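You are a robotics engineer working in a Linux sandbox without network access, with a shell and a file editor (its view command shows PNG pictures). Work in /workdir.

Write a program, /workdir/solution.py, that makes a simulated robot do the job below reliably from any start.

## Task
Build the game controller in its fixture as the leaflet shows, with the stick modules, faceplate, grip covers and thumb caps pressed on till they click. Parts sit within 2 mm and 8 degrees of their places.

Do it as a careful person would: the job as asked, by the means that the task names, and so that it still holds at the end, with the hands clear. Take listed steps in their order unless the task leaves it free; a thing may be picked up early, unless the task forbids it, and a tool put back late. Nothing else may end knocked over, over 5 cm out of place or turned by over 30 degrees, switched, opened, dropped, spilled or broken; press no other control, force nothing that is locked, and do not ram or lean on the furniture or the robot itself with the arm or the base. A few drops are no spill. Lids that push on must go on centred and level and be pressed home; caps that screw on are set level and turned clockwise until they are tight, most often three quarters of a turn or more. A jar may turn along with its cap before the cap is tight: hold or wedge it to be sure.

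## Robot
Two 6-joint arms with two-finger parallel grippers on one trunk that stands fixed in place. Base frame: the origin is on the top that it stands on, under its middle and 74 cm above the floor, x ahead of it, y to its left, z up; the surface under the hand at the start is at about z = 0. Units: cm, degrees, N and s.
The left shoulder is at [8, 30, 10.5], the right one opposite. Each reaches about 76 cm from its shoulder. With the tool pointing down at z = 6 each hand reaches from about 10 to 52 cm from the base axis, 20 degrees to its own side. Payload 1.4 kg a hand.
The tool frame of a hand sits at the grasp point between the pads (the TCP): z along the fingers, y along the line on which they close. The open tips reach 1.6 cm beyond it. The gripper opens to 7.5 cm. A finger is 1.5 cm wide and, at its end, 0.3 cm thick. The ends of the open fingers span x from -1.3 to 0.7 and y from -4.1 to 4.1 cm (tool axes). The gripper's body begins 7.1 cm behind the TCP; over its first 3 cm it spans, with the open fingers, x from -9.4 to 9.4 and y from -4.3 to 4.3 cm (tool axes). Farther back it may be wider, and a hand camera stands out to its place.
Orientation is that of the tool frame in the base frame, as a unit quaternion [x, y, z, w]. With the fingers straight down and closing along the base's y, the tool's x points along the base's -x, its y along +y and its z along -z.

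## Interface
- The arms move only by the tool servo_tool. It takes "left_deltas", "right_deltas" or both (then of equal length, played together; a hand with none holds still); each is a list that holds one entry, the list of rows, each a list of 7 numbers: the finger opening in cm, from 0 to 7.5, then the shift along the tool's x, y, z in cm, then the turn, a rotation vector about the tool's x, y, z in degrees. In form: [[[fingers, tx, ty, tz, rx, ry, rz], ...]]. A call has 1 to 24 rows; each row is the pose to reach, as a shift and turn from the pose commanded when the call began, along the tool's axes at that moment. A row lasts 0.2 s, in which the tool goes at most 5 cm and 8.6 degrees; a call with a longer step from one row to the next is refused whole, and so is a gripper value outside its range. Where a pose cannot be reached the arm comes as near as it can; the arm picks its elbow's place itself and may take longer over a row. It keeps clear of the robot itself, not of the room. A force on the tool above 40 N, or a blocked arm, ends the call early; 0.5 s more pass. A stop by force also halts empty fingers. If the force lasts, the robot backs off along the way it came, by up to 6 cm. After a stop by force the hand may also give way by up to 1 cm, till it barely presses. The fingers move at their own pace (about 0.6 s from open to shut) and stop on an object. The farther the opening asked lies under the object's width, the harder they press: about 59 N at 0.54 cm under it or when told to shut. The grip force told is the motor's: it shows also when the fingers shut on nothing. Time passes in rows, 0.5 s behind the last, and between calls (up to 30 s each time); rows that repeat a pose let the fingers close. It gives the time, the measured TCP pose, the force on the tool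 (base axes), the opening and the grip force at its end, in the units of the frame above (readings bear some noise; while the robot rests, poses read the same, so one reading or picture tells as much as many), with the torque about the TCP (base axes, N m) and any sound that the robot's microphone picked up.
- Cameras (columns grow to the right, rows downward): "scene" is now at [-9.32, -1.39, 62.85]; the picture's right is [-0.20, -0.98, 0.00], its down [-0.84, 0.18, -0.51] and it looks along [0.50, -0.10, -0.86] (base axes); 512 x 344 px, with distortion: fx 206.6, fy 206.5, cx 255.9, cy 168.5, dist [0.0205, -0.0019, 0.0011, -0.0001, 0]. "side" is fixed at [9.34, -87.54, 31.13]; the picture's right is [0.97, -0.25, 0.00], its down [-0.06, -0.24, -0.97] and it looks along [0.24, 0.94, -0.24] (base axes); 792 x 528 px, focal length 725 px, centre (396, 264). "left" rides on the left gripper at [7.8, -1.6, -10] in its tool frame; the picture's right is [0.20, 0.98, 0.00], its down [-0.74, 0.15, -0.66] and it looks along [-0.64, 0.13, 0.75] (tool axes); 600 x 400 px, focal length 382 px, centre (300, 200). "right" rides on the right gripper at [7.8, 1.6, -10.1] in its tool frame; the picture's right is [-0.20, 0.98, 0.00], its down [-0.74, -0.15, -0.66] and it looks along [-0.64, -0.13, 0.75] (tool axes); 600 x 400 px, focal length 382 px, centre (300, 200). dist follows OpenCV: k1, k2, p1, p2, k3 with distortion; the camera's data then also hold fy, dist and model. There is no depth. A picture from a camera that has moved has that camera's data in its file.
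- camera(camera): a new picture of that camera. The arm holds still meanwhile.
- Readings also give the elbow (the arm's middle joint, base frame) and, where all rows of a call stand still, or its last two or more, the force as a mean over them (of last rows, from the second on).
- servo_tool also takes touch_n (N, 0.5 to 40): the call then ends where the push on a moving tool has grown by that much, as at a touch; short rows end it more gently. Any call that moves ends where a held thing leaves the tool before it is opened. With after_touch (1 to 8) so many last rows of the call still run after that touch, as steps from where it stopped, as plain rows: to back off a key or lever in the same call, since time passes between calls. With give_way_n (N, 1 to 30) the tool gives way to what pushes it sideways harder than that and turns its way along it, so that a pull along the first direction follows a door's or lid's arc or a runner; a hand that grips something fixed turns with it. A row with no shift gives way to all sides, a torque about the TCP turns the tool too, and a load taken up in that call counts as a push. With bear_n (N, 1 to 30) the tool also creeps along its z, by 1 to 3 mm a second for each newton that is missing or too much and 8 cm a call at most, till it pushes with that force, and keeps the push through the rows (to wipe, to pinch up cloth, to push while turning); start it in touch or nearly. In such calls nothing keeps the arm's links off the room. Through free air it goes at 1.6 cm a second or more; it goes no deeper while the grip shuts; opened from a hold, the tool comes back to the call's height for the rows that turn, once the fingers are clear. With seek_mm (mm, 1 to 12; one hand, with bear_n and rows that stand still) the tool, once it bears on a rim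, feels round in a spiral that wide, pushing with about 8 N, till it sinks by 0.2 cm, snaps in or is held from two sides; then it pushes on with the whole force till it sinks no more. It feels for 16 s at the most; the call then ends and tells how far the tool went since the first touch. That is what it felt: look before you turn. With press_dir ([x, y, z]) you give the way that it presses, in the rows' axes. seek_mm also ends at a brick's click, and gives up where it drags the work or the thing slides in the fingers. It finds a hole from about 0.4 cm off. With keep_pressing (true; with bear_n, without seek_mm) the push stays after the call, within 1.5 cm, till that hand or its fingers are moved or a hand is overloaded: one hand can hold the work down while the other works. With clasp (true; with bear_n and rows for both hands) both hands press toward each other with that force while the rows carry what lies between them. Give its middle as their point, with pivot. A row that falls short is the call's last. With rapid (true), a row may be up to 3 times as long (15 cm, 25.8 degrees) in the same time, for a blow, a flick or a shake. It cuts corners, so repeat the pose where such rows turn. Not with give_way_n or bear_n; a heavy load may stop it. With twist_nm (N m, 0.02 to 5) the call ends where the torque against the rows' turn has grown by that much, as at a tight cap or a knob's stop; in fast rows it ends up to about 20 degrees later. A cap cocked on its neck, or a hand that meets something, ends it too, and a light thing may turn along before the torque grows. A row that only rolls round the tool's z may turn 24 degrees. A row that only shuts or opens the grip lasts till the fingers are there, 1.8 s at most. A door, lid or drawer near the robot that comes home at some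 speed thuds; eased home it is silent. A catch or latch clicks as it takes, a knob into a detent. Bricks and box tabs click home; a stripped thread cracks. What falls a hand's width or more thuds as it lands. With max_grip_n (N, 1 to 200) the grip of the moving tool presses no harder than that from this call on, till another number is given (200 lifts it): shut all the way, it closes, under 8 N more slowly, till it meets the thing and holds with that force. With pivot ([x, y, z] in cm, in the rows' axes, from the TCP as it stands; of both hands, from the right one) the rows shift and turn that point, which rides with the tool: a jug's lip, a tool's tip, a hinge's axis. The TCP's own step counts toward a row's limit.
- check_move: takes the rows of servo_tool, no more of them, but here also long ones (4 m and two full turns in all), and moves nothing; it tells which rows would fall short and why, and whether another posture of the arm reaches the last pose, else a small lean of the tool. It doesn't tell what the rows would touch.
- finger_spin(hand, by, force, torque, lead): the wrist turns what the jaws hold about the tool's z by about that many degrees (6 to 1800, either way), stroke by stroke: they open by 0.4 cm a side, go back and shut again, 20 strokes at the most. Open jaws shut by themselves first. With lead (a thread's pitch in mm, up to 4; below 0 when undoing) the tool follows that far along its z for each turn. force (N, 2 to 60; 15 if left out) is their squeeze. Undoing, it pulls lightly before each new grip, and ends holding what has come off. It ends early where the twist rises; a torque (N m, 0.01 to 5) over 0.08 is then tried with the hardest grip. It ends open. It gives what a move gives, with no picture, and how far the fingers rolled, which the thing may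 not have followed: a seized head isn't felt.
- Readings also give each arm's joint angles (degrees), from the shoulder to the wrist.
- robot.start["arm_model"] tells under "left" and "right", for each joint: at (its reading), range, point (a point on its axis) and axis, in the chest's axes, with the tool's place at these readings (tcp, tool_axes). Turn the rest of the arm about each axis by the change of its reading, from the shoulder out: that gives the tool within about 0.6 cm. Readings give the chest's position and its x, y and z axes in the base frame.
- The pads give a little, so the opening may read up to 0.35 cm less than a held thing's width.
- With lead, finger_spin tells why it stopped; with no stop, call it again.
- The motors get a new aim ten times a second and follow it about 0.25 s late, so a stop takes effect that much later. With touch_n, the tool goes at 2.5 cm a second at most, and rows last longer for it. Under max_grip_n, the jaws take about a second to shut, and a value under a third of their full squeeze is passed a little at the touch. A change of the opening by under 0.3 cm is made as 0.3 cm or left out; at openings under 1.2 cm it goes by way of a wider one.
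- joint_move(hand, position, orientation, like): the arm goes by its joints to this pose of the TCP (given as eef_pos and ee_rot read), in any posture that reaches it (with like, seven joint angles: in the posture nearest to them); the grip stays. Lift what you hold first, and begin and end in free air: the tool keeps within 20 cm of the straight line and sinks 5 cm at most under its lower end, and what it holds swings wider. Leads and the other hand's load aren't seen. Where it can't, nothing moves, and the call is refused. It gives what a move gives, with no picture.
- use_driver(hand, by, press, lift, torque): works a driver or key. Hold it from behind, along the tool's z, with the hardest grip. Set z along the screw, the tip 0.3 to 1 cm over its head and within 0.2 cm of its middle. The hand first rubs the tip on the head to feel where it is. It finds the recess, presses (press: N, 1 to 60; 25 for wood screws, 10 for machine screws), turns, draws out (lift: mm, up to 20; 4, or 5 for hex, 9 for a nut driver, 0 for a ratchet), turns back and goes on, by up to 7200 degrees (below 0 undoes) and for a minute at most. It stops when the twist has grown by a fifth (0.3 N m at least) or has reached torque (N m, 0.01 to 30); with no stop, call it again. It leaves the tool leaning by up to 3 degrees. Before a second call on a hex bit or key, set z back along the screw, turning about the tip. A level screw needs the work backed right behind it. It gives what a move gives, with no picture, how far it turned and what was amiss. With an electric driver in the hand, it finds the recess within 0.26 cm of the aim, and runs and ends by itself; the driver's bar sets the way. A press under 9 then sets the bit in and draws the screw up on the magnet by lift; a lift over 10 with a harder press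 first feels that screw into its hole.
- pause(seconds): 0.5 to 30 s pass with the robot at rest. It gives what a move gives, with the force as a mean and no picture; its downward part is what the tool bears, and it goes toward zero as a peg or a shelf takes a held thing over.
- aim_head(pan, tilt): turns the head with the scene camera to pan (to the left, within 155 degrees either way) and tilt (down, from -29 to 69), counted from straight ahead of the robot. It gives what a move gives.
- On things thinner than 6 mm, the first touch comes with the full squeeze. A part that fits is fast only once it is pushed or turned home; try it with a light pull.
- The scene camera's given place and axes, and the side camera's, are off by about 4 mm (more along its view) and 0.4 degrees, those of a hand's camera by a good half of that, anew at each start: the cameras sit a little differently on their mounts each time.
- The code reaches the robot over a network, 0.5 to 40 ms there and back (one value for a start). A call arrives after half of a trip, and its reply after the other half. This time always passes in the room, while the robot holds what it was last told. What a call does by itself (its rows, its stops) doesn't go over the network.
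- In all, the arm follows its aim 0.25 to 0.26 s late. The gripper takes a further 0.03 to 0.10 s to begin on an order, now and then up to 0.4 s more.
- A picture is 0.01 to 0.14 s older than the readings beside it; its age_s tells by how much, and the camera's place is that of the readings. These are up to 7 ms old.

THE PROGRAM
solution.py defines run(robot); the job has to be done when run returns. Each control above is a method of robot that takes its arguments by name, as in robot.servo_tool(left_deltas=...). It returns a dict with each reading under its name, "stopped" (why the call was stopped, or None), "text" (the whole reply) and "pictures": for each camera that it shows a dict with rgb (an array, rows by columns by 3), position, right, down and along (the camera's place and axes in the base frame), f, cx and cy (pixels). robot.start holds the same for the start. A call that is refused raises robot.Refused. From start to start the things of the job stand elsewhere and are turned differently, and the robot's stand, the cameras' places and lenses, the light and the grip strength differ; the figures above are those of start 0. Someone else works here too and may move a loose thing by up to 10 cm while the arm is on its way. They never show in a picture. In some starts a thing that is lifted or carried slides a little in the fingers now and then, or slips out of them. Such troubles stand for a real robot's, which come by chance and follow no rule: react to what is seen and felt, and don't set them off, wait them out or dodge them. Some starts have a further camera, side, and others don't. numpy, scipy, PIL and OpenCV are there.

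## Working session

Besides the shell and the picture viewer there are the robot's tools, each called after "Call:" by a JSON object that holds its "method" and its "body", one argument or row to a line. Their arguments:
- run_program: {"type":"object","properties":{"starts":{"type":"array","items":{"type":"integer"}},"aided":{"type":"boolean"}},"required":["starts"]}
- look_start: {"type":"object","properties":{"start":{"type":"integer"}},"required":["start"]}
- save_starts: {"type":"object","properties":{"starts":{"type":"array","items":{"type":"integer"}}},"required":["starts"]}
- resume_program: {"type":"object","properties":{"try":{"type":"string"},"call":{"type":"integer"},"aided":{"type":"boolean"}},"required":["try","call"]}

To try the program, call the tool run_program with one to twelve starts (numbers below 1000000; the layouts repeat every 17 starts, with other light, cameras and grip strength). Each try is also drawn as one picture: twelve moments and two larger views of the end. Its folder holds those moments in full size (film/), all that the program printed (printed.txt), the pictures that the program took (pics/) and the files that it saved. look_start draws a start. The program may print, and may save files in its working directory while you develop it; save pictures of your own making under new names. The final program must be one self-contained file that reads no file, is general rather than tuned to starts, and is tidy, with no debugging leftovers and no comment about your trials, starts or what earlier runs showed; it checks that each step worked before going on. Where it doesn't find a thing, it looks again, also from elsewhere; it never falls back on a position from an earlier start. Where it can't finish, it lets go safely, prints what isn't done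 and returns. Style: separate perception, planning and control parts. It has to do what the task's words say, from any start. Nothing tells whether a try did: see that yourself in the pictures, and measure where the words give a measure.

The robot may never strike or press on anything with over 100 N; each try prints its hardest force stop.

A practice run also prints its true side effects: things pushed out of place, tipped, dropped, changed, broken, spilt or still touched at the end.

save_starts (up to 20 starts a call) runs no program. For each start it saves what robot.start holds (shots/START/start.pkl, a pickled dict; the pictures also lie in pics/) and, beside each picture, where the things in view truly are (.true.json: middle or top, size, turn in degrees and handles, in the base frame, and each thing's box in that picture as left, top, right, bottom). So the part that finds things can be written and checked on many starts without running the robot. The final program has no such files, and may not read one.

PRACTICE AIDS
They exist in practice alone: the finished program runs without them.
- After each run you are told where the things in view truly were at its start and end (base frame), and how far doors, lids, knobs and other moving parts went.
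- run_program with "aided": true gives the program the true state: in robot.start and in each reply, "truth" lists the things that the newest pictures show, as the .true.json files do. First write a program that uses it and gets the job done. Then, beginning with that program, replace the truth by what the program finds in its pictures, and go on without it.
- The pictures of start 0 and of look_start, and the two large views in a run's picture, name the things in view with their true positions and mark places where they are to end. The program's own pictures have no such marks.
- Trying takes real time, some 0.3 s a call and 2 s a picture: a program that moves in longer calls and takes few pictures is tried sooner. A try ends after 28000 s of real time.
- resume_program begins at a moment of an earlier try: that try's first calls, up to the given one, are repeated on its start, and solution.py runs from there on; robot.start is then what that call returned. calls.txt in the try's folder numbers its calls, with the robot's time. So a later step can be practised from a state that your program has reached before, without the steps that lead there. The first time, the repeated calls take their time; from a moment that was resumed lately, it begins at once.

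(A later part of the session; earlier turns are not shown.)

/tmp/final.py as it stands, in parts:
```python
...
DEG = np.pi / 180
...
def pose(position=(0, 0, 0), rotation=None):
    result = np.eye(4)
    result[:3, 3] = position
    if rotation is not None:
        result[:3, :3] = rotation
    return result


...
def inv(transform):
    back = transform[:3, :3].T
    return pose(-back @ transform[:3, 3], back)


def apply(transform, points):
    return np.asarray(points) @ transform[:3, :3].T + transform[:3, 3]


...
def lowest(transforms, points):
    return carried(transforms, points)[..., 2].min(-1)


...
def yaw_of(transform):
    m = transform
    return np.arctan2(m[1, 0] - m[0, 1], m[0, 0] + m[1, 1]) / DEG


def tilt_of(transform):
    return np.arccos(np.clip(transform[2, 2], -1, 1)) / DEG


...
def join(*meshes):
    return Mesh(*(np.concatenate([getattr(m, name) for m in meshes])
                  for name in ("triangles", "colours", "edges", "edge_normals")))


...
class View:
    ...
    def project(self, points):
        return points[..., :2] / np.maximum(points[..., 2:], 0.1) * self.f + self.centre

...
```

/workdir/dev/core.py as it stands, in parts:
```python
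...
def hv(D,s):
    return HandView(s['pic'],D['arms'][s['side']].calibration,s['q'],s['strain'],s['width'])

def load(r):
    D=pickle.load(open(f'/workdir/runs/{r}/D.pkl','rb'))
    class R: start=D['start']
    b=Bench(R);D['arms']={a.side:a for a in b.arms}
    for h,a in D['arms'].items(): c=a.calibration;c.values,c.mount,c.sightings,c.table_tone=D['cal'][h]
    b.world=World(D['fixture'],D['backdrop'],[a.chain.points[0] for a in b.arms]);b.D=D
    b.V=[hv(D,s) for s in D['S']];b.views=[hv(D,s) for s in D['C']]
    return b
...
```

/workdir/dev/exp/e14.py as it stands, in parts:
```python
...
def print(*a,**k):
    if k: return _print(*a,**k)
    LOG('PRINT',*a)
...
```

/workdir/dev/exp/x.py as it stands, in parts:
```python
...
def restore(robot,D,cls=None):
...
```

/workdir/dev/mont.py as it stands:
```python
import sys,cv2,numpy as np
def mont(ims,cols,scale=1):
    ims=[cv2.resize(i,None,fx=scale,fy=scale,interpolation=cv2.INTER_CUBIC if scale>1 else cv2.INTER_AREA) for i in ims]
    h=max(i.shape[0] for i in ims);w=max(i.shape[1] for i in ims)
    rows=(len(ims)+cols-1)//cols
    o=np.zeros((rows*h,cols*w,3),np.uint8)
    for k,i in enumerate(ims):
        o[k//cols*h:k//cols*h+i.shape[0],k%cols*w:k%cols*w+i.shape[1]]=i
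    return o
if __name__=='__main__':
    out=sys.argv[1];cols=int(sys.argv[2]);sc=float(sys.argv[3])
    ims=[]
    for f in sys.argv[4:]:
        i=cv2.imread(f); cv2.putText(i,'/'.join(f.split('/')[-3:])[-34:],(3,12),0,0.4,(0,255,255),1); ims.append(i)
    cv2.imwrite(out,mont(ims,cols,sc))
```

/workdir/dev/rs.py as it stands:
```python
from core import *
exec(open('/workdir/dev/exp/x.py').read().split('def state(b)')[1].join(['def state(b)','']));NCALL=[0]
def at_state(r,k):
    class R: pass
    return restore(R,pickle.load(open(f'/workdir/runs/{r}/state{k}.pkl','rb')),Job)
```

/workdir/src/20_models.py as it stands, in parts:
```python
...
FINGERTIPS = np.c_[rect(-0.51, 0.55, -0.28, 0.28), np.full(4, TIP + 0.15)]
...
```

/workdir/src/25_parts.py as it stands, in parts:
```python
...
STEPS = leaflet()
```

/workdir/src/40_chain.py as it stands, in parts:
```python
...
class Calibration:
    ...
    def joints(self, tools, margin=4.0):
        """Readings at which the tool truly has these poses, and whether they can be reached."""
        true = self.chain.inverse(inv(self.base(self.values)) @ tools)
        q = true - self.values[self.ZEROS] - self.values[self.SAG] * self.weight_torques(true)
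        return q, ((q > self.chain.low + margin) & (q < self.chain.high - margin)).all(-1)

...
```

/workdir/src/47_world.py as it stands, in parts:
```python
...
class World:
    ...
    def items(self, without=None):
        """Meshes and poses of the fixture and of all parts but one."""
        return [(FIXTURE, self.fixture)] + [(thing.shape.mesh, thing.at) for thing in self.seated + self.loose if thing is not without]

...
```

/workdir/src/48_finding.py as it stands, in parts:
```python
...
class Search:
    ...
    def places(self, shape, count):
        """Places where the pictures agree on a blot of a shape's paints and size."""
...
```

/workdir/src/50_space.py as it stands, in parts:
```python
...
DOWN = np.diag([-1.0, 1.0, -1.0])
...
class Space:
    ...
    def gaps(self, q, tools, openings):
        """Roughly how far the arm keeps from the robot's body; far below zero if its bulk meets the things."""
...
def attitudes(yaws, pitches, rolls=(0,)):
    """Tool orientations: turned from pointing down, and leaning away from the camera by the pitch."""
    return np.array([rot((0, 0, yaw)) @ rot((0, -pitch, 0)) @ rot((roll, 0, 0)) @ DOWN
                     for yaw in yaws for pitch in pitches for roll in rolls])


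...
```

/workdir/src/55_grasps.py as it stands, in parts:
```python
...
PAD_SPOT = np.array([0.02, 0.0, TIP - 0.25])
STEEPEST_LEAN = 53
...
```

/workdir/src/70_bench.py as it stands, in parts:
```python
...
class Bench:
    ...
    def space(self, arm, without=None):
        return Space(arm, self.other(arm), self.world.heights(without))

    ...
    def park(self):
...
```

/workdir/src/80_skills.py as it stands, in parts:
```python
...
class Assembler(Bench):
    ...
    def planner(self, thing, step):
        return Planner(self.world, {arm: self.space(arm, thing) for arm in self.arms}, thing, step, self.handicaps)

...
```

View /workdir/dev/v/s.png

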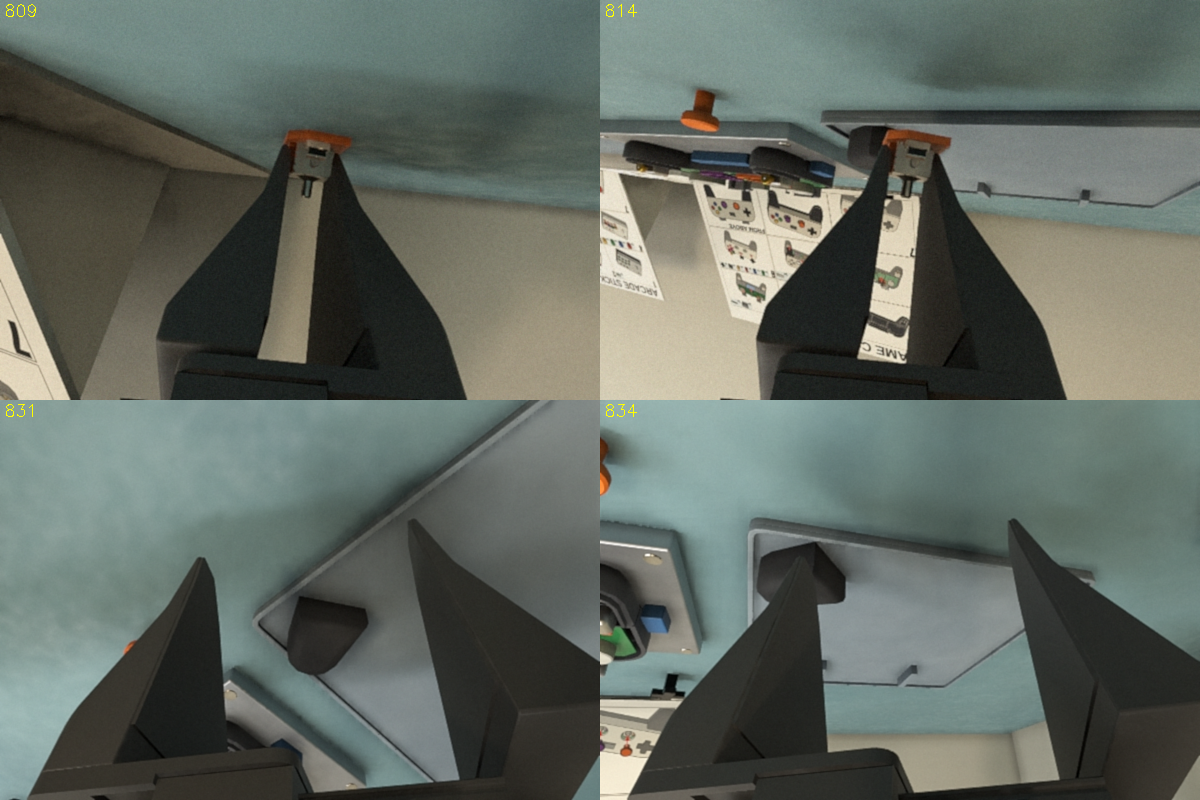

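```bash
cd /workdir/dev; sed -n 17,22p exp/x.py | cut -c1-600; cat > _a.py <<'E'
from core import *
b=load('037_start70');D=b.D
print(D.keys())
for s in D['sends']:
    if 808<=s['call']<=830:
        print({k:(np.round(v,2) if isinstance(v,(np.ndarray,float)) else v) for k,v in s.items() if k not in('q0','a0','aims','brk','wt','q1')})
E
python3 _a.py | cut -c1-400
```

```text
def _s(arm,aims,**k):
    q0,a0=arm.q.copy(),arm.aim.copy();r=_send(arm,aims,**k);J=arm.chain.jacobian(arm.q)
    SENDS.append(dict(call=NCALL[0],side=arm.side,kind=sys._getframe(1).f_code.co_name,q0=q0,a0=a0,aims=np.array(aims)[-4:],n=len(aims),q1=arm.q.copy(),brk=arm.breakaway.copy(),wt=arm.calibration.weight_torques(arm.q),
        tau=J[:3].T/DEG/100@arm.force+J[3:].T@np.array(arm.reply[arm.side+'_ft_torque'])));return r
Arm.send=_s
HOLDS=[];_hi,_ht=Hold.__init__,Hold.track
dict_keys(['call', 'cal', 'arms', 'working', 'fixture', 'backdrop', 'trays', 'mounts', 'loose', 'seated', 'C', 'start', 'S', 'shots', 'sends', 'holds'])
{'call': 808, 'side': 'left', 'kind': 'set_fingers', 'n': 1, 'tau': array([ 0.2 , -0.49,  0.08,  0.24, -0.04,  0.01])}
{'call': 810, 'side': 'left', 'kind': 'follow', 'n': 6, 'tau': array([ 0.67,  0.53,  0.31,  0.09, -0.17,  0.06])}
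{'call': 813, 'side': 'left', 'kind': 'follow', 'n': 29, 'tau': array([ 0.01,  0.22,  0.17,  0.03, -0.05, -0.01])}
{'call': 815, 'side': 'left', 'kind': 'follow', 'n': 9, 'tau': array([-0.01,  0.23,  0.11, -0.  , -0.04, -0.02])}
{'call': 816, 'side': 'left', 'kind': 'dip', 'n': 2, 'tau': array([-0.14, -1.31, -0.61,  0.2 ,  0.36, -0.14])}
{'call': 817, 'side': 'left', 'kind': 'dip', 'n': 1, 'tau': array([ 0.25, -0.54, -0.99, -0.46, -0.05,  0.08])}
{'call': 818, 'side': 'left', 'kind': 'dip', 'n': 2, 'tau': array([-0.12, -1.87, -1.32, -0.02,  0.47, -0.18])}
{'call': 819, 'side': 'left', 'kind': 'dip', 'n': 1, 'tau': array([ 0.04, -0.84, -1.31, -0.54,  0.12,  0.03])}
{'call': 820, 'side': 'left', 'kind': 'dip', 'n': 2, 'tau': array([ 0.03, -2.  , -1.63, -0.21,  0.37, -0.06])}
{'call': 821, 'side': 'left', 'kind': 'dip', 'n': 1, 'tau': array([ 0.02, -0.67, -1.5 , -0.74,  0.06,  0.13])}
{'call': 822, 'side': 'left', 'kind': 'dip', 'n': 2, 'tau': array([ 0.3 , -2.43, -1.86, -0.18,  0.33, -0.1 ])}
{'call': 823, 'side': 'left', 'kind': 'dip', 'n': 1, 'tau': array([ 0.12, -0.96, -1.34, -0.5 ,  0.09,  0.05])}
{'call': 824, 'side': 'left', 'kind': 'set_fingers', 'n': 1, 'tau': array([ 0.12, -0.19, -0.31, -0.12, -0.01,  0.  ])}
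{'call': 825, 'side': 'left', 'kind': 'follow', 'n': 9, 'tau': array([ 0.01, -0.01,  0.02,  0.01, -0.02,  0.01])}
{'call': 827, 'side': 'left', 'kind': 'follow', 'n': 13, 'tau': array([ 0.12, -0.12,  0.06,  0.13, -0.11,  0.07])}
{'call': 828, 'side': 'left', 'kind': 'set_fingers', 'n': 1, 'tau': array([ 0.19,  0.06,  0.23,  0.12, -0.1 ,  0.02])}
{'call': 830, 'side': 'right', 'kind': 'follow', 'n': 23, 'tau': array([-0.2 , -0.35, -0.67, -0.37, -0.07,  0.08])}
```

```bash
cd /workdir/dev; cat core.py | head -40; cat > _a.py <<'E'
from rs import *
class R: pass
D=pickle.load(open('/workdir/runs/037_start70/D.pkl','rb'))
b=restore(R,D,Job)
st=STEPS[6];th=next(t for t in b.world.loose if t.shape is st.shape)
np.set_printoptions(precision=2,suppress=True)
print(th.at)
b.tried=[]
p=b.planner(th,st)
g=p.grasps
tools=(p.places[:,None]@g.tools)[0]
ok=(tools[:,2,2]<-np.cos(STEEPEST_LEAN*DEG))&(np.abs(tools[:,2,1])<.5)
print(len(tools),ok.sum())
for arm in b.arms: print(arm.side,np.isfinite(p.picks[arm][0]).sum())
for k in np.flatnonzero(ok)[::3]:
    print(g.widths[k],g.costs[k],apply(g.tools[k],PAD_SPOT),round(tilt_of(g.tools[k]@pose(rotation=DOWN))),round(np.arcsin(-tools[k,2,0])/DEG),round(lowest(tools[k],FINGERTIPS),2),[p.picks[a][0][0,k] for a in b.arms])
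for r in st.shape.rests: print(r[2])
E
python3 _a.py | cut -c1-400
```

```text
import glob,pickle,sys,os,time,json
for _f in sorted(glob.glob('/workdir/src/*.py')):
    exec(compile(open(_f).read(),_f,'exec'))
np.set_printoptions(precision=3,suppress=True,linewidth=200,legacy="1.25")
LOG=SHOW=lambda *a:None
from mont import mont
def camT(p): return pose(p['position'],Rotation.from_matrix(np.array([p['right'],p['down'],p['along']]).T).as_matrix())
def meas(r,h): return pose(r[h+'_eef_pos'],Rotation.from_quat(r[h+'_ee_rot']).as_matrix())
def overlay(view,E,at,zoom=2,box=None,gain=200,gamma=.7,size=None):
    if box is None: box=(0,0,view.width,view.height)
    x0,y0,x1,y1=box
    if size: zoom=size/max(x1-x0,y1-y0)
    M=np.array([[zoom,0,-(x0-.5)*zoom-.5],[0,zoom,-(y0-.5)*zoom-.5]])
    im=cv2.warpAffine(view.rgb[...,::-1].copy(),M,(int((x1-x0)*zoom),int((y1-y0)*zoom)),flags=cv2.INTER_CUBIC)
    im=(255*np.clip(im/gain,0,1)**gamma).astype(np.uint8)
    for e,a in zip(E,at):
        if not len(e.edge): continue
        p=view.project(apply(a,e.points))@M[:,:2].T+M[:,2]
        w=e.residuals(a,1.5)[1]/np.maximum(e.weight,1e-6) if hasattr(e,'found') else np.ones(len(p))
        for q,ww in zip(p,w): cv2.circle(im,tuple(int(v) for v in q*8),8,(0,255,0) if ww>.35 else (0,0,255),-1,cv2.LINE_AA,3)
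    return im[::-1,::-1].copy()
def loadrun(r):
    D=pickle.load(open(f'/workdir/runs/{r}/D2.pkl','rb'))
    class R: start=D['start']
    D['arms']={h:Arm(R,h) for h in('left','right')}
    for h,a in D['arms'].items(): a.calibration.values,a.calibration.mount,a.calibration.sightings=D['cal'][h]
    return D
def hv(D,s):
    return HandView(s['pic'],D['arms'][s['side']].calibration,s['q'],s['strain'],s['width'])

def load(r):
    D=pickle.load(open(f'/workdir/runs/{r}/D.pkl','rb'))
    class R: start=D['start']
    b=Bench(R);D['arms']={a.side:a for a in b.arms}
    for h,a in D['arms'].items(): c=a.calibration;c.values,c.mount,c.sightings,c.table_tone=D['cal'][h]
    b.world=World(D['fixture'],D['backdrop'],[a.chain.points[0] for a in b.arms]);b.D=D
    b.V=[hv(D,s) for s in D['S']];b.views=[hv(D,s) for s in D['C']]
    return b
def mosaic(V,cell=.2,z=.4,box=(0,70,-75,75)):
    x,y=np.mgrid[box[0]:box[1]:cell,box[2]:box[3]:cell];P=np.dstack([x,y,0*x+z]);o=np.zeros(x.shape+(3,),np.uint8);best=np.zeros(x.shape)
[[ 0.08 -0.75 -0.66 17.3 ]
 [-0.09 -0.67  0.74 19.56]
 [-0.99 -0.   -0.12  1.07]
 [ 0.    0.    0.    1.  ]]
874 47
left 0
right 1
1.88 2.6 [ 0.1  -0.02  1.53] 70 -27 0.19 [inf, inf]
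1.88 2.6 [-0.05 -0.02  1.55] 100 3 0.51 [inf, inf]
0.39 12.9 [0.  0.  2.2] 90 -7 0.26 [inf, inf]
0.39 13.3 [ 0.09 -0.05  2.38] 70 -24 0.04 [inf, inf]
0.39 13.3 [0.  0.  2.4] 90 -7 0.24 [inf, inf]
0.39 13.3 [ 0.09 -0.05  2.38] 70 24 0.04 [inf, inf]
0.39 12.9 [0.1  0.   2.18] 70 -27 0.11 [inf, inf]
0.39 12.9 [-0.05  0.    2.2 ] 100 3 0.43 [inf, inf]
0.39 13.3 [0.1  0.   2.38] 70 -27 0.09 [inf, inf]
0.39 13.3 [0.  0.  2.4] 90 -7 0.32 [inf, inf]
0.39 13.3 [0.21 0.   2.31] 45 -52 -0.08 [inf, inf]
0.39 13.3 [ 0.21 -0.    2.31] 45 52 -0.08 [inf, inf]
0.39 12.9 [0.  0.  2.2] 90 -7 0.26 [inf, inf]
0.39 13.3 [0.09 0.05 2.38] 70 -24 0.04 [inf, inf]
0.39 13.3 [0.  0.  2.4] 90 -7 0.24 [inf, inf]
0.39 13.3 [0.09 0.05 2.38] 70 24 0.04 [inf, inf]
[0. 0. 1. 0.]
[ 0.94  0.   -0.33  1.08]
[-0.99  0.   -0.12  1.07]
[ 0.    0.81 -0.58  1.38]
[ 0.   -0.99 -0.16  1.13]
[-0.79  0.53 -0.3   1.29]
[-0.79 -0.42 -0.45  1.41]
[-0.66  0.31 -0.68  1.58]
[-0.41 -0.78 -0.46  1.42]
[ 0.41 -0.78 -0.46  1.42]
[ 0.   0.  -1.   2.1]
```

```bash
cd /workdir; ls shots | tr '\n' ' '; python3 - <<'E'
import json,glob,numpy as np,os
rows=[]
seen=set()
for d in sorted(glob.glob('shots/*'),key=lambda s:int(s.split('/')[1])):
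    k=int(d.split('/')[1])
    for f in glob.glob(d+'/**/*.true.json',recursive=True):
        T=json.load(open(f))
        T=T if isinstance(T,list) else T.get('things',T)
        for t in T:
            p=t.get('middle') or t.get('top')
            if p is None: continue
            key=(k%17,t['name'],round(p[0]),round(p[1]))
            if key in seen: continue
            seen.add(key);rows.append((k%17,t['name'],p))
for k,n,p in rows:
    r=min(np.hypot(p[0]-8,p[1]-s) for s in (30,-30))
    if (r<12 or r>52 or np.hypot(p[0],p[1])<12) and any(w in n for w in('button','pad','cap','module','motor','battery','cover','board','faceplate')): print(k,n,p,round(r,1))
print(len(rows))
E
```

```text
0 1 10 11 12 13 14 15 16 2 3 4 5 6 7 8 9 0
```

```bash
cd /workdir; ls shots/3 shots/3/pics; head -c 900 $(ls shots/3/pics/*.true.json | head -1)
```

```text
shots/3:
pics
start.pkl

shots/3/pics:
000_left.json
000_left.png
000_left.true.json
000_right.json
000_right.png
000_right.true.json
000_scene.json
000_scene.png
000_scene.true.json
000_side.json
000_side.png
000_side.true.json
{"time_s": 0.0, "things": [{"name": "battery pack", "centre": [18.9, 51.5, 0.5], "size": [4.6, 3.0, 0.9], "yaw": -117.0, "tilt": 0, "foot_top_z": [0.0, 0.9]}, {"name": "main circuit board", "centre": [41.6, 37.2, 1.8], "size": [14.4, 4.4, 1.0], "yaw": -90.0, "tilt": 0, "foot_top_z": [1.3, 2.3], "box": [303, 54, 555, 162]}, {"name": "rumble motor", "centre": [21.6, 12.8, 0.7], "size": [1.6, 2.1, 1.5], "yaw": 13.0, "tilt": 0, "foot_top_z": [0.0, 1.5]}, {"name": "shoulder button", "centre": [17.6, 15.8, 0.8], "size": [2.4, 1.3, 1.6], "yaw": 149.0, "tilt": 0, "foot_top_z": [0.0, 1.6]}, {"name": "rumble motor", "centre": [42.8, 23.5, 0.7], "size": [1.6, 2.1, 1.5], "yaw": 61.0, "tilt": 0, "foot_top_z": [0.0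, 1.5], "box": [183, 58, 221, 102]}, {"name": "shoulder button", "centre": [46.9, 21.1, 0.8], "size": [2.4, 1.3, 1.6], "yaw": -9.0, "tilt": 0, "foot_top_z": [0.0, 1.6], "box": [146, 112, 176
```

```bash
cd /workdir; python3 - <<'E'
import json,glob,numpy as np,os
rows=[]
seen=set()
for d in sorted(glob.glob('shots/*'),key=lambda s:int(s.split('/')[1])):
    k=int(d.split('/')[1])
    for f in glob.glob(d+'/**/*.true.json',recursive=True):
        for t in json.load(open(f))['things']:
            p=t.get('centre')
            if p is None: continue
            key=(k%17,t['name'],round(p[0]),round(p[1]))
            if key in seen: continue
            seen.add(key);rows.append((k%17,t['name'],p))
for k,n,p in rows:
    r=min(np.hypot(p[0]-8,p[1]-s) for s in (30,-30))
    if (r<13 or r>50 or np.hypot(p[0],p[1])<13) and any(w in n for w in('button','pad','cap','module','motor','battery','cover','board','faceplate')): print(k,n,p,round(r,1))
print(len(rows))
E
```

```text
0 red face button [20.4, -33.1, 0.9] 12.8
2 orange stick module [62.1, -1.1, 1.1] 61.3
3 direction pad [19.2, 24.9, 1.0] 12.3
4 shoulder button [14.9, 19.8, 0.8] 12.3
5 shoulder button [17.8, -33.5, 0.8] 10.4
6 shoulder button [9.9, 1.4, 0.8] 28.7
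7 centre button [16.6, -29.6, 0.8] 8.6
8 red face button [7.5, 1.4, 0.9] 28.6
8 green face button [16.1, -20.6, 0.9] 12.4
8 orange stick module [12.8, 26.1, 1.1] 6.2
9 rumble motor [18.3, 31.0, 0.7] 10.3
9 green face button [15.2, -21.6, 0.9] 11.1
10 green face button [15.5, -20.5, 0.9] 12.1
10 orange stick module [19.0, 25.3, 1.1] 12.0
11 rumble motor [16.9, 31.3, 0.7] 9.0
11 rumble motor [15.3, 23.3, 0.7] 9.9
11 red face button [14.0, -24.6, 0.9] 8.1
15 rumble motor [16.6, 38.2, 0.7] 11.9
15 orange thumb cap [18.2, 23.1, 0.9] 12.3
16 rumble motor [19.6, 25.5, 0.7] 12.4
16 direction pad [12.6, -23.2, 1.0] 8.2
16 centre button [17.3, -26.6, 0.8] 9.9
16 orange thumb cap [18.5, -23.2, 0.9] 12.5
272
```

```bash
cd /workdir; for r in runs/02[2-9]_* runs/03[0-9]_*; do [ -f $r/log.txt ] || continue; awk -v r=$(basename $r) '/=====/{n=$3" "$4" "$5} /MOVE/{ for(i=1;i<=NF;i++) if($i=="gap" && $(i+1)<1.5) {c[n]++; l[n]=$0} } END{for(k in c) print r,k,c[k],l[k]}' $r/log.txt; done | cut -c1-170; for r in runs/026_* runs/027_*; do echo $(basename $r) $(head -1 $r/printed.txt); done
```

```text
024_start39 3 shoulder button 1 425 MOVE right 8.0 [ 17.75 -33.67   0.8 ] pitch -20 gap 0.8 
025_start36 4 shoulder button 2 429 MOVE right 4.9 [ 16.9  -20.02   0.8 ] pitch -10 w 1.33 gap 0.8 0 
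025_start42 6 orange stick 5 515 MOVE left 32.0 [12.67 25.92  0.61] pitch -45 w 0.39 gap -0.1 inf [15.29  4.76]
025_start42 0 rumble motor 2 178 MOVE left 7.6 [ 9.92 15.57  0.73] pitch -20 w 1.6 gap 0.5 inf 
025_start56 8 left grip 1 684 MOVE right 4.2 [17.5  12.91  0.91] pitch 0 w 3.75 gap 1.4 0 
026_start37 14 red face 1 927 MOVE left 6.9 [  5.03 -16.09   0.83] pitch 0 w 1.07 gap 0.9 inf 
026_start38 1 rumble motor 1 234 MOVE left 5.4 [14.76 44.65  0.74] pitch 0 w 1.6 gap 1.0 0 
026_start40 4 shoulder button 1 385 MOVE left 52.5 [9.48 2.22 0.81] pitch 50 w 1.33 gap 1.3 0 [21.25  4.  ]
026_start40 6 orange stick 1 577 MOVE left 6.4 [21.98 29.8   0.61] pitch 0 w 1.58 gap 0.1 0 
026_start41 15 centre button 4 1220 MOVE right 14.5 [ 17.06 -29.34   0.79] pitch -35 w 1.74 gap 1.4 0 [15.25  4.75]
027_start45 1 rumble motor 1 235 MOVE left 5.5 [15.42 23.09  0.73] pitch 0 w 1.6 gap 0.6 0 
027_start45 14 red face 2 1126 MOVE right 8.1 [ 13.76 -24.76   0.84] pitch -10 w 1.07 gap -0.5 inf 
027_start45 0 rumble motor 2 159 MOVE left 11.7 [16.91 30.9   0.74] pitch -30 w 1.6 gap 0.9 0 [19.73  4.72]
027_start46 8 left grip 2 601 MOVE left 7.7 [16.2  17.92  0.92] pitch 0 w 3.2 gap 1.0 2 
027_start47 8 left grip 1 818 MOVE left 9.4 [13.16 41.08  0.92] pitch -30 w 3.75 gap 1.4 0 
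027_start49 1 rumble motor 1 195 MOVE left 6.0 [16.87 38.68  0.73] pitch -10 w 1.6 gap 0.3 0 
027_start50 1 rumble motor 1 214 MOVE left 9.8 [19.99 25.03  0.74] pitch -20 w 1.6 gap -0.4 0 
027_start50 15 centre button 2 1220 MOVE right 12.8 [ 17.69 -26.79   0.8 ] pitch -20 w 1.74 gap 0.1 2 [19.75  1.75]
027_start50 16 direction pad 36 1425 MOVE left 20.6 [ 12.99 -23.4    1.32] pitch 45 w 2.54 gap 0.2 inf [19.75 -6.25]
027_start50 6 orange stick 1 733 MOVE left 7.1 [19.26 18.6   0.62] pitch 10 w 1.58 gap 0.7 0 
027_start50 0 rumble motor 3 170 MOVE right 9.4 [10.87 15.62  0.73] pitch 10 w 2.09 gap 1.4 0 
027_start57 3 shoulder button 1 325 MOVE left 4.7 [10.87  1.71  0.81] pitch 0 w 1.33 gap 1.4 0 
027_start57 6 orange stick 1 543 MOVE left 5.6 [23.42 29.29  0.62] pitch 0 w 1.58 gap 0.1 0 
027_start68 1 rumble motor 2 233 MOVE left 9.6 [14.39 19.19  0.74] pitch 10 w 1.6 gap -0.7 inf 
028_start50 16 direction pad 48 1437 MOVE left 17.5 [ 12.94 -23.37   1.32] pitch 40 w 2.54 gap 0.1 inf [19.75 -6.25]
031_start50 16 direction pad 60 1547 MOVE right 42.0 [ 12.93 -23.37   1.32] pitch -35 w 2.54 gap -0.5 4 [15.25  8.75]
032_start50 16 direction pad 20 1342 MOVE right 20.0 [ 12.98 -23.4    1.33] pitch -45 w 2.54 3.1 gap -0.7 inf [19.75 -6.25]
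033_start61 9 right grip 3 999 MOVE right 5.9 [ 18.02 -31.01   0.92] pitch -20 w 3.75 6.0 gap 0.6 0 
033_start61 6 orange stick 1 812 MOVE left 5.1 [19.85 24.56  0.62] pitch 0 w 1.58 3.8 gap 1.3 0 
033_start82 18 purple thumb 1 1734 MOVE right 3.4 [ 15.74 -29.13   1.12] pitch -10 w 1.77 4.0 gap 1.2 0 
037_start78 9 right grip 3 714 MOVE right 5.5 [ 17.02 -29.9    0.91] pitch -20 w 3.75 6.0 gap 1.0 0 
037_start78 6 orange stick 1 568 MOVE left 6.2 [18.83 25.7   0.61] pitch 0 w 1.88 4.1 gap 1.3 0 
037_start84 15 centre button 12 1004 MOVE right 10.2 [ 17.17 -26.23   0.8 ] pitch 10 w 1.74 2.3 gap -0.3 2 
037_start84 16 direction pad 264 1712 MOVE right 23.7 [ 12.41 -22.81   1.34] pitch -45 w 2.54 3.1 gap -0.7 inf [19.75 -5.75]
026_start37 done
026_start38 done
026_start40 done
026_start41 done
026_start48 15 the centre button could not be seated
026_start51 3 the shoulder button could not be seated
027_start43 done
027_start44 3 the shoulder button could not be seated
027_start45 done
027_start46 done
027_start47 done
027_start49 done
027_start50 16 the direction pad could not be seated
027_start57 done
027_start65
027_start68
```

```bash
cd /workdir; ls runs | grep -E "start(8|25|42)$"; grep -n "MOVE\|>>" runs/025_start42/log.txt | sed -n '/ 5[01][0-9] /p;/:5[01][0-9]/p' | cut -c1-420 | head -14; cd dev; cat > _a.py <<'E'
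from core import *
b=load('025_start42');D=b.D
p=np.array([11,28,1.5]);ims=[]
for s in D['shots']+D['S']:
    v=hv(D,s);l=apply(inv(v.camera),p)
    if l[2]>5:
        c=v.project(l)
        if 60<c[0]<540 and 40<c[1]<300 and l[2]<45:
            im=s['pic']['rgb'][::-1,::-1,::-1].copy();im=(255*(im/255.)**.6).astype(np.uint8);cv2.putText(im,str(s['call']),(4,16),0,.55,(0,255,255),1);ims.append((l[2],im))
ims=[i for _,i in sorted(ims,key=lambda t:t[0])][:4]
n=2;ims+=[0*ims[0]]*(-len(ims)%n)
cv2.imwrite('v/s.png',np.vstack([np.hstack(ims[k:k+n]) for k in range(0,len(ims),n)]))
E
python3 _a.py
```

```text
016_start25
025_start42
298:511   >> left hand would fall short: row 20, 22, 24 (row 20: the arm would meet the robot's body; short by 0.5 cm and 1.0 degrees; no clear posture reaches the last pose from here; it does with the tool turned by [2.0, 15.0, 1.0] degrees about the base axes)
299:511 MOVE left 12.0 [12.67 25.92  0.61] pitch -30 w 1.58 gap -0.7 3 [36.27  0.22]
300:512   >> left hand would fall short: row 12, 13, 14, 15, 16, 17, 18, 19, 20, 21, 22, 23, 24 (row 12: the arm would meet the robot's body; short by 0.7 cm and 1.0 degrees; no clear posture reaches the last pose from here)
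301:512 MOVE left 18.2 [12.67 25.92  0.61] pitch -10 w 0.39 gap -0.8 inf 
302:513   >> left hand would fall short: row 13, 14, 15, 18, 20, 22, 24 (row 13: the arm would meet the robot's body; short by 0.8 cm and 2.0 degrees; no clear posture reaches the last pose from here)
303:513 MOVE left 23.6 [12.67 25.92  0.61] pitch -30 w 0.39 gap -0.1 inf [36.26  0.21]
304:514   >> left hand would fall short: row 13, 14, 15, 16, 17, 18, 19, 20, 21, 22, 23, 24 (row 13: the arm would meet the robot's body; short by 1.0 cm and 3.0 degrees; no clear posture reaches the last pose from here)
305:514 MOVE left 27.4 [12.67 25.92  0.61] pitch -40 w 0.39 gap -1.0 inf 
306:515   >> left hand would fall short: row 13, 14, 15, 18, 20, 22, 24 (row 13: the arm would meet the robot's body; short by 1.2 cm and 4.0 degrees; no clear posture reaches the last pose from here; it does with the tool turned by [18.0, 8.0, -23.0] degrees abo
307:515 MOVE left 32.0 [12.67 25.92  0.61] pitch -45 w 0.39 gap -0.1 inf [15.29  4.76]
```

View /workdir/dev/v/s.png

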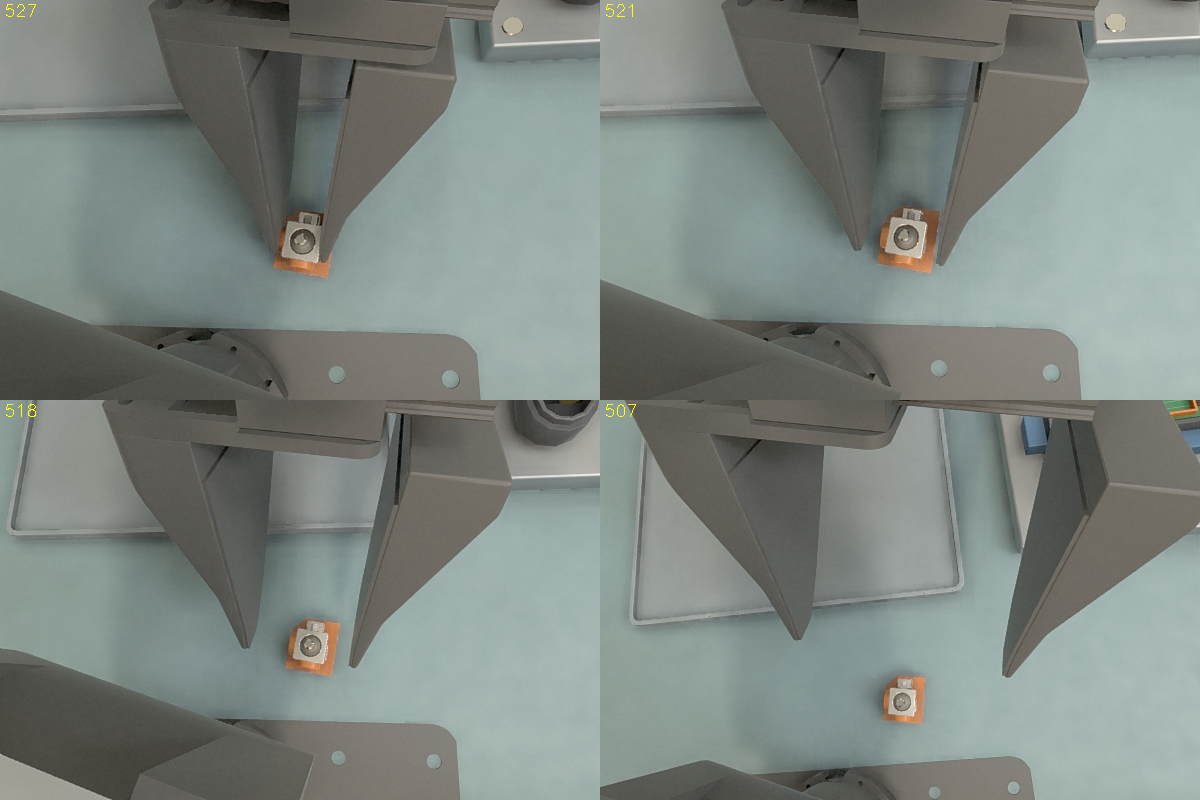

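```bash
cd /workdir/dev; cat > _a.py <<'E'
from rs import *
class R: pass
D=pickle.load(open('/workdir/runs/037_start84/D.pkl','rb'))
b=restore(R,D,Job)
st=STEPS[16];th=next(t for t in b.world.loose if t.shape is st.shape)
np.set_printoptions(precision=1,suppress=True,linewidth=250)
L,Rr=b.arms
print(Rr.chain.points,Rr.chain.low,Rr.chain.high,Rr.park,L.park,yaw_of(th.at))
spot=apply(th.at,np.array([0,0,1.6]))
yaws=np.arange(0,360,15)
def table(arm,roll,pitches=range(-50,51,10)):
    sp=b.space(arm,th);out=[]
    for p in pitches:
        T=attitudes(yaws,[p],[roll]);tools=np.array([pose(spot,t)@pose(-PAD_SPOT) for t in T])
        q,ok=arm.calibration.joints(tools,5.0);g=sp.gaps(q,tools,np.full(len(q),3.1))
        print('%4d'%p,' '.join('   .' if not o else '   x' if v<-9 else '%4.1f'%v for v,o in zip(g,ok)))
print('    ',' '.join('%4d'%y for y in yaws))
for roll in (0,15,-15):
    print('right',roll);table(Rr,roll)
print('left');table(L,0)
for base in (-70,-100):
    Rr.park=Rr.park.copy();Rr.park[0]=base*np.sign(Rr.park[0])*-1;print('left, other at',Rr.park);table(L,0)
E
python3 _a.py | cut -c1-400
```

```text
[[  6.  -30.    6.4]
 [  8.  -30.   10.5]
 [ 19.3 -30.   34.4]
 [ 44.5 -30.   36.4]
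 [ 48.3 -30.   29. ]
 [ 44.3 -30.   25.5]] [-148.   -88.    30.8  -88.     2.  -118. ] [173. 118. 175.  88. 178. 118.] [-40.  -5. 100.  80.  90.   0.] [-10.  -5. 100.  80.  90.   0.] 49.679405687098544
        0   15   30   45   60   75   90  105  120  135  150  165  180  195  210  225  240  255  270  285  300  315  330  345
right 0
 -50    x    x    x    x    x    x    x    x    x    x    x    x    x    x    .    x    x    x    x    x    x    x    x    x
 -40    x    x    x    x  0.5  0.3  0.2  0.2  0.3 -0.4 -1.9 -2.9 -2.5 -4.2    . -4.1 -3.4 -4.3 -2.5 -2.8 -1.8 -0.2  1.5    x
 -30  1.5  0.9  0.2 -0.3 -0.5 -0.6 -0.4 -0.1  0.1 -1.3 -2.3 -2.5 -3.1 -4.4    .    .    . -4.7 -2.9 -2.5 -2.2 -1.1  0.3  1.7
 -20  1.2  0.1 -0.8 -1.5 -1.8 -1.6 -1.0 -0.1 -0.9 -2.0 -2.4 -1.9 -3.8 -4.2    .    .    . -4.6 -3.7 -1.9 -2.4 -1.9 -0.8  0.6
 -10  0.7 -0.6 -2.0 -3.0 -3.3 -2.6 -1.4 -0.8 -1.8 -2.4 -2.2 -2.3 -4.3 -4.0    .    .    . -4.2 -4.3 -2.1 -2.2 -2.4 -1.8 -0.6
   0 -0.6 -1.0 -2.9 -4.6 -4.8 -3.3 -1.3 -1.8 -2.5 -2.5 -1.8 -3.0    .    .    .    .    .    . -4.8 -2.9 -1.9 -2.6 -2.6 -1.8
  10 -1.8 -0.9 -3.2 -5.6 -5.5 -3.2 -1.9 -2.7 -2.9 -2.3 -1.6    .    .    .    .    .    .    .    . -3.4 -1.6 -2.5 -3.0 -2.7
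  20 -2.7 -1.4 -2.6 -4.7 -4.4 -2.3 -2.6 -3.2 -2.9 -1.8    .    .    .    .    .    .    .    .    .    .    . -2.1 -3.2 -3.4
  30 -3.3 -2.1 -1.4 -3.5 -2.7 -2.0 -3.1 -3.4 -2.6    .    .    .    .    .    .    .    .    .    .    .    .    . -3.0 -3.8
  40 -3.7 -2.2 -1.2    . -2.3 -2.1 -3.4    .    .    .    .    .    .    .    .    .    .    .    .    .    .    .    .    .
  50    .    .    .    .    .    .    .    .    .    .    .    .    .    .    .    .    .    .    .    .    .    .    .    .
right 15
 -50    x    x    x    x    x    x    x    x    x    x    x    x    x    x    x    .    x    x    x    x    x    x    x    x
 -40    x    x    x    x    x    x    x    x    x    x    x    x    x    x    x    .    x    x    x    x    x    x    x    x
 -30 -0.5 -0.7 -0.6    x  0.1  0.7  1.3  1.7  1.6  0.5 -0.6 -1.4 -1.5 -3.8 -4.1 -2.9    .    . -4.1 -2.5 -3.4 -2.6 -0.9 -0.2
 -20 -1.3 -1.8 -2.0 -1.6 -0.9  0.1  1.1  1.5  0.8 -0.1 -0.8 -1.1 -2.3 -4.6 -3.9    .    .    . -4.7 -2.5 -3.1 -3.2 -1.9 -0.5
 -10 -1.8 -3.0 -3.5 -3.0 -1.9 -0.4  1.1  0.7 -0.0 -0.5 -0.7 -0.9 -3.0 -5.2 -3.8    .    .    . -4.4 -3.2 -2.7 -3.5 -2.8 -1.2
   0 -1.9 -3.8 -5.2 -4.5 -2.7 -0.8  0.2 -0.3 -0.6 -0.6 -0.3 -1.5 -3.5    .    .    .    .    .    . -3.3 -2.4 -3.6 -3.6 -2.2
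  10 -1.6 -3.9 -6.1 -5.1 -3.0 -0.8 -1.0 -1.2 -1.0 -0.4 -0.1 -1.7    .    .    .    .    .    .    .    . -2.4 -3.6 -4.2 -3.2
  20 -2.5 -3.2 -4.7 -4.1 -2.6 -1.6 -1.9 -1.7 -1.0 -0.0    .    .    .    .    .    .    .    .    .    .    . -3.6 -4.7 -4.0
  30 -3.0 -2.5 -3.0 -2.9 -2.0 -2.3 -2.4 -1.8 -0.6    .    .    .    .    .    .    .    .    .    .    .    .    . -4.7 -4.2
  40    .    . -1.8 -2.7 -2.0 -2.9 -2.7    .    .    .    .    .    .    .    .    .    .    .    .    .    .    .    .    .
  50    .    .    .    .    .    .    .    .    .    .    .    .    .    .    .    .    .    .    .    .    .    .    .    .
right -15
 -50    x    x    x    x    x    x    x    x    x    x    x    x    x    .    x    x    x    x    x    x    x    x    x    x
 -40    x    x    x    x    x    x    x    x    x    x    x    x    x    .    x    x    x    x    x    x    x    x    x    x
 -30  1.8  1.7  1.3  0.2 -0.8 -1.6 -2.2 -2.4 -2.1 -2.8 -3.5 -2.4 -4.2    .    . -2.8 -4.5 -3.7 -1.6 -1.4 -0.5  0.6  1.8    x
 -20  1.5  1.5  0.6 -0.8 -2.0 -3.0 -3.3 -2.8 -2.1 -3.3 -3.1 -2.8    .    .    .    . -4.2 -4.5 -2.1 -1.1 -0.8 -0.1  0.9  1.6
 -10  1.3  1.3 -0.0 -1.8 -3.5 -4.5 -4.1 -2.7 -3.0 -3.6 -2.6 -3.3 -4.0    .    . -1.9 -3.9 -5.1 -2.8 -0.6 -0.7 -0.5 -0.0  0.7
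   0  0.2  0.9 -0.6 -2.7 -4.8 -6.0 -4.2 -2.5 -3.7 -3.6 -2.4 -3.2    .    .    .    .    . -5.1 -3.4 -1.4 -0.4 -0.7 -0.7 -0.4
  10 -1.0 -0.5 -0.8 -3.0 -5.1 -5.6 -3.4 -3.4 -4.2 -3.6 -2.4    .    .    .    .    .    .    .    . -1.6 -0.0 -0.6 -1.1 -1.3
  20 -2.1 -1.7 -0.8 -2.4 -3.8 -4.1 -2.7 -4.0 -4.4 -3.4    .    .    .    .    .    .    .    .    .    . -0.3 -0.2 -1.2 -1.9
  30 -2.8 -2.5 -1.5 -1.8 -2.3 -3.1 -3.0 -3.9    .    .    .    .    .    .    .    .    .    .    .    .    .    . -1.0 -2.2
  40 -3.2 -3.2 -2.0 -1.7 -2.0    .    .    .    .    .    .    .    .    .    .    .    .    .    .    .    .    .    .    .
  50    .    .    .    .    .    .    .    .    .    .    .    .    .    .    .    .    .    .    .    .    .    .    .    .
left
 -50    .    .    x    .    .    .    .    .    .    .    .    x    .    .    .    .    .    .    .    .    .    .    .    .
 -40    .    .    x    .    .    .    .    .    .    .    .    x    .    .    .    .    .    .    .    .    .    .    .    .
 -30    .    .  0.3    .    .    .    .    .    .    .    .    x    .    .    .    .    .    .    .    .    .    .    .    .
 -20    .    . -1.6    .    .    .    .    .    .    .    .    x    .    .    .    .    .    .    .    .    .    .    .    .
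 -10    .    .    .    .    .    .    .    .    .    .    .    .    .    .    .    .    .    .    .    .    .    .    .    .
   0    .    .    .    .    .    .    .    .    .    .    .    .    .    .    .    .    .    .    .    .    .    .    .    .
  10    .    .    .    .    .    .    .    .    .    .    .    .    .    .    .    .    .    .    .    .    .    .    .    .
  20    .    .    .    .    .    .    .    .    .    .    .    .    .    .    .    . -1.2 -1.4 -2.7 -4.0 -4.2    .    .    .
  30    .    .    .    .    .    .    .    .    .    .    .    .    .    .    . -0.4 -0.2 -0.2 -1.0 -2.2 -3.1 -3.3 -2.9    .
  40    .    .    .    .    .    .    .    .    .    .    .    .    .    .    x  0.1  0.1  0.1 -0.0 -0.3    x    x    x    x
  50    .    .    .    .    .    .    .    .    .    .    .    .    .    .    x    x  0.4  0.4  0.2  0.1    x    x    x    x
left, other at [-70.  -5. 100.  80.  90.   0.]
 -50    .    .    x    .    .    .    .    .    .    .    .    x    .    .    .    .    .    .    .    .    .    .    .    .
 -40    .    .    x    .    .    .    .    .    .    .    .    x    .    .    .    .    .    .    .    .    .    .    .    .
 -30    .    .  0.6    .    .    .    .    .    .    .    .    x    .    .    .    .    .    .    .    .    .    .    .    .
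 -20    .    . -1.0    .    .    .    .    .    .    .    .    x    .    .    .    .    .    .    .    .    .    .    .    .
 -10    .    .    .    .    .    .    .    .    .    .    .    .    .    .    .    .    .    .    .    .    .    .    .    .
   0    .    .    .    .    .    .    .    .    .    .    .    .    .    .    .    .    .    .    .    .    .    .    .    .
  10    .    .    .    .    .    .    .    .    .    .    .    .    .    .    .    .    .    .    .    .    .    .    .    .
  20    .    .    .    .    .    .    .    .    .    .    .    .    .    .    .    . -0.8 -1.0 -2.4 -3.4 -3.3    .    .    .
  30    .    .    .    .    .    .    .    .    .    .    .    .    .    .    .  0.2  0.2  0.2 -0.6 -1.7 -2.5 -2.4 -2.7    .
  40    .    .    .    .    .    .    .    .    .    .    .    .    .    .    x  0.5  0.5  0.5  0.4  0.1    x    x    x    x
  50    .    .    .    .    .    .    .    .    .    .    .    .    .    .    x    x  0.8  0.8  0.7  0.5    x    x    x    x
left, other at [-100.   -5.  100.   80.   90.    0.]
 -50    .    .    x    .    .    .    .    .    .    .    .    x    .    .    .    .    .    .    .    .    .    .    .    .
 -40    .    .    x    .    .    .    .    .    .    .    .    x    .    .    .    .    .    .    .    .    .    .    .    .
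 -30    .    .  0.9    .    .    .    .    .    .    .    .    x    .    .    .    .    .    .    .    .    .    .    .    .
 -20    .    . -0.6    .    .    .    .    .    .    .    .    x    .    .    .    .    .    .    .    .    .    .    .    .
 -10    .    .    .    .    .    .    .    .    .    .    .    .    .    .    .    .    .    .    .    .    .    .    .    .
   0    .    .    .    .    .    .    .    .    .    .    .    .    .    .    .    .    .    .    .    .    .    .    .    .
  10    .    .    .    .    .    .    .    .    .    .    .    .    .    .    .    .    .    .    .    .    .    .    .    .
  20    .    .    .    .    .    .    .    .    .    .    .    .    .    .    .    . -0.4 -1.0 -2.3 -2.9 -2.5    .    .    .
  30    .    .    .    .    .    .    .    .    .    .    .    .    .    .    .  0.4  0.5  0.4 -0.5 -1.5 -2.0 -1.8 -2.6    .
  40    .    .    .    .    .    .    .    .    .    .    .    .    .    .    x  0.7  0.8  0.7  0.6  0.2    x    x    x    x
  50    .    .    .    .    .    .    .    .    .    .    .    .    .    .    x    x  1.1  1.0  0.9  0.7    x    x    x    x
```

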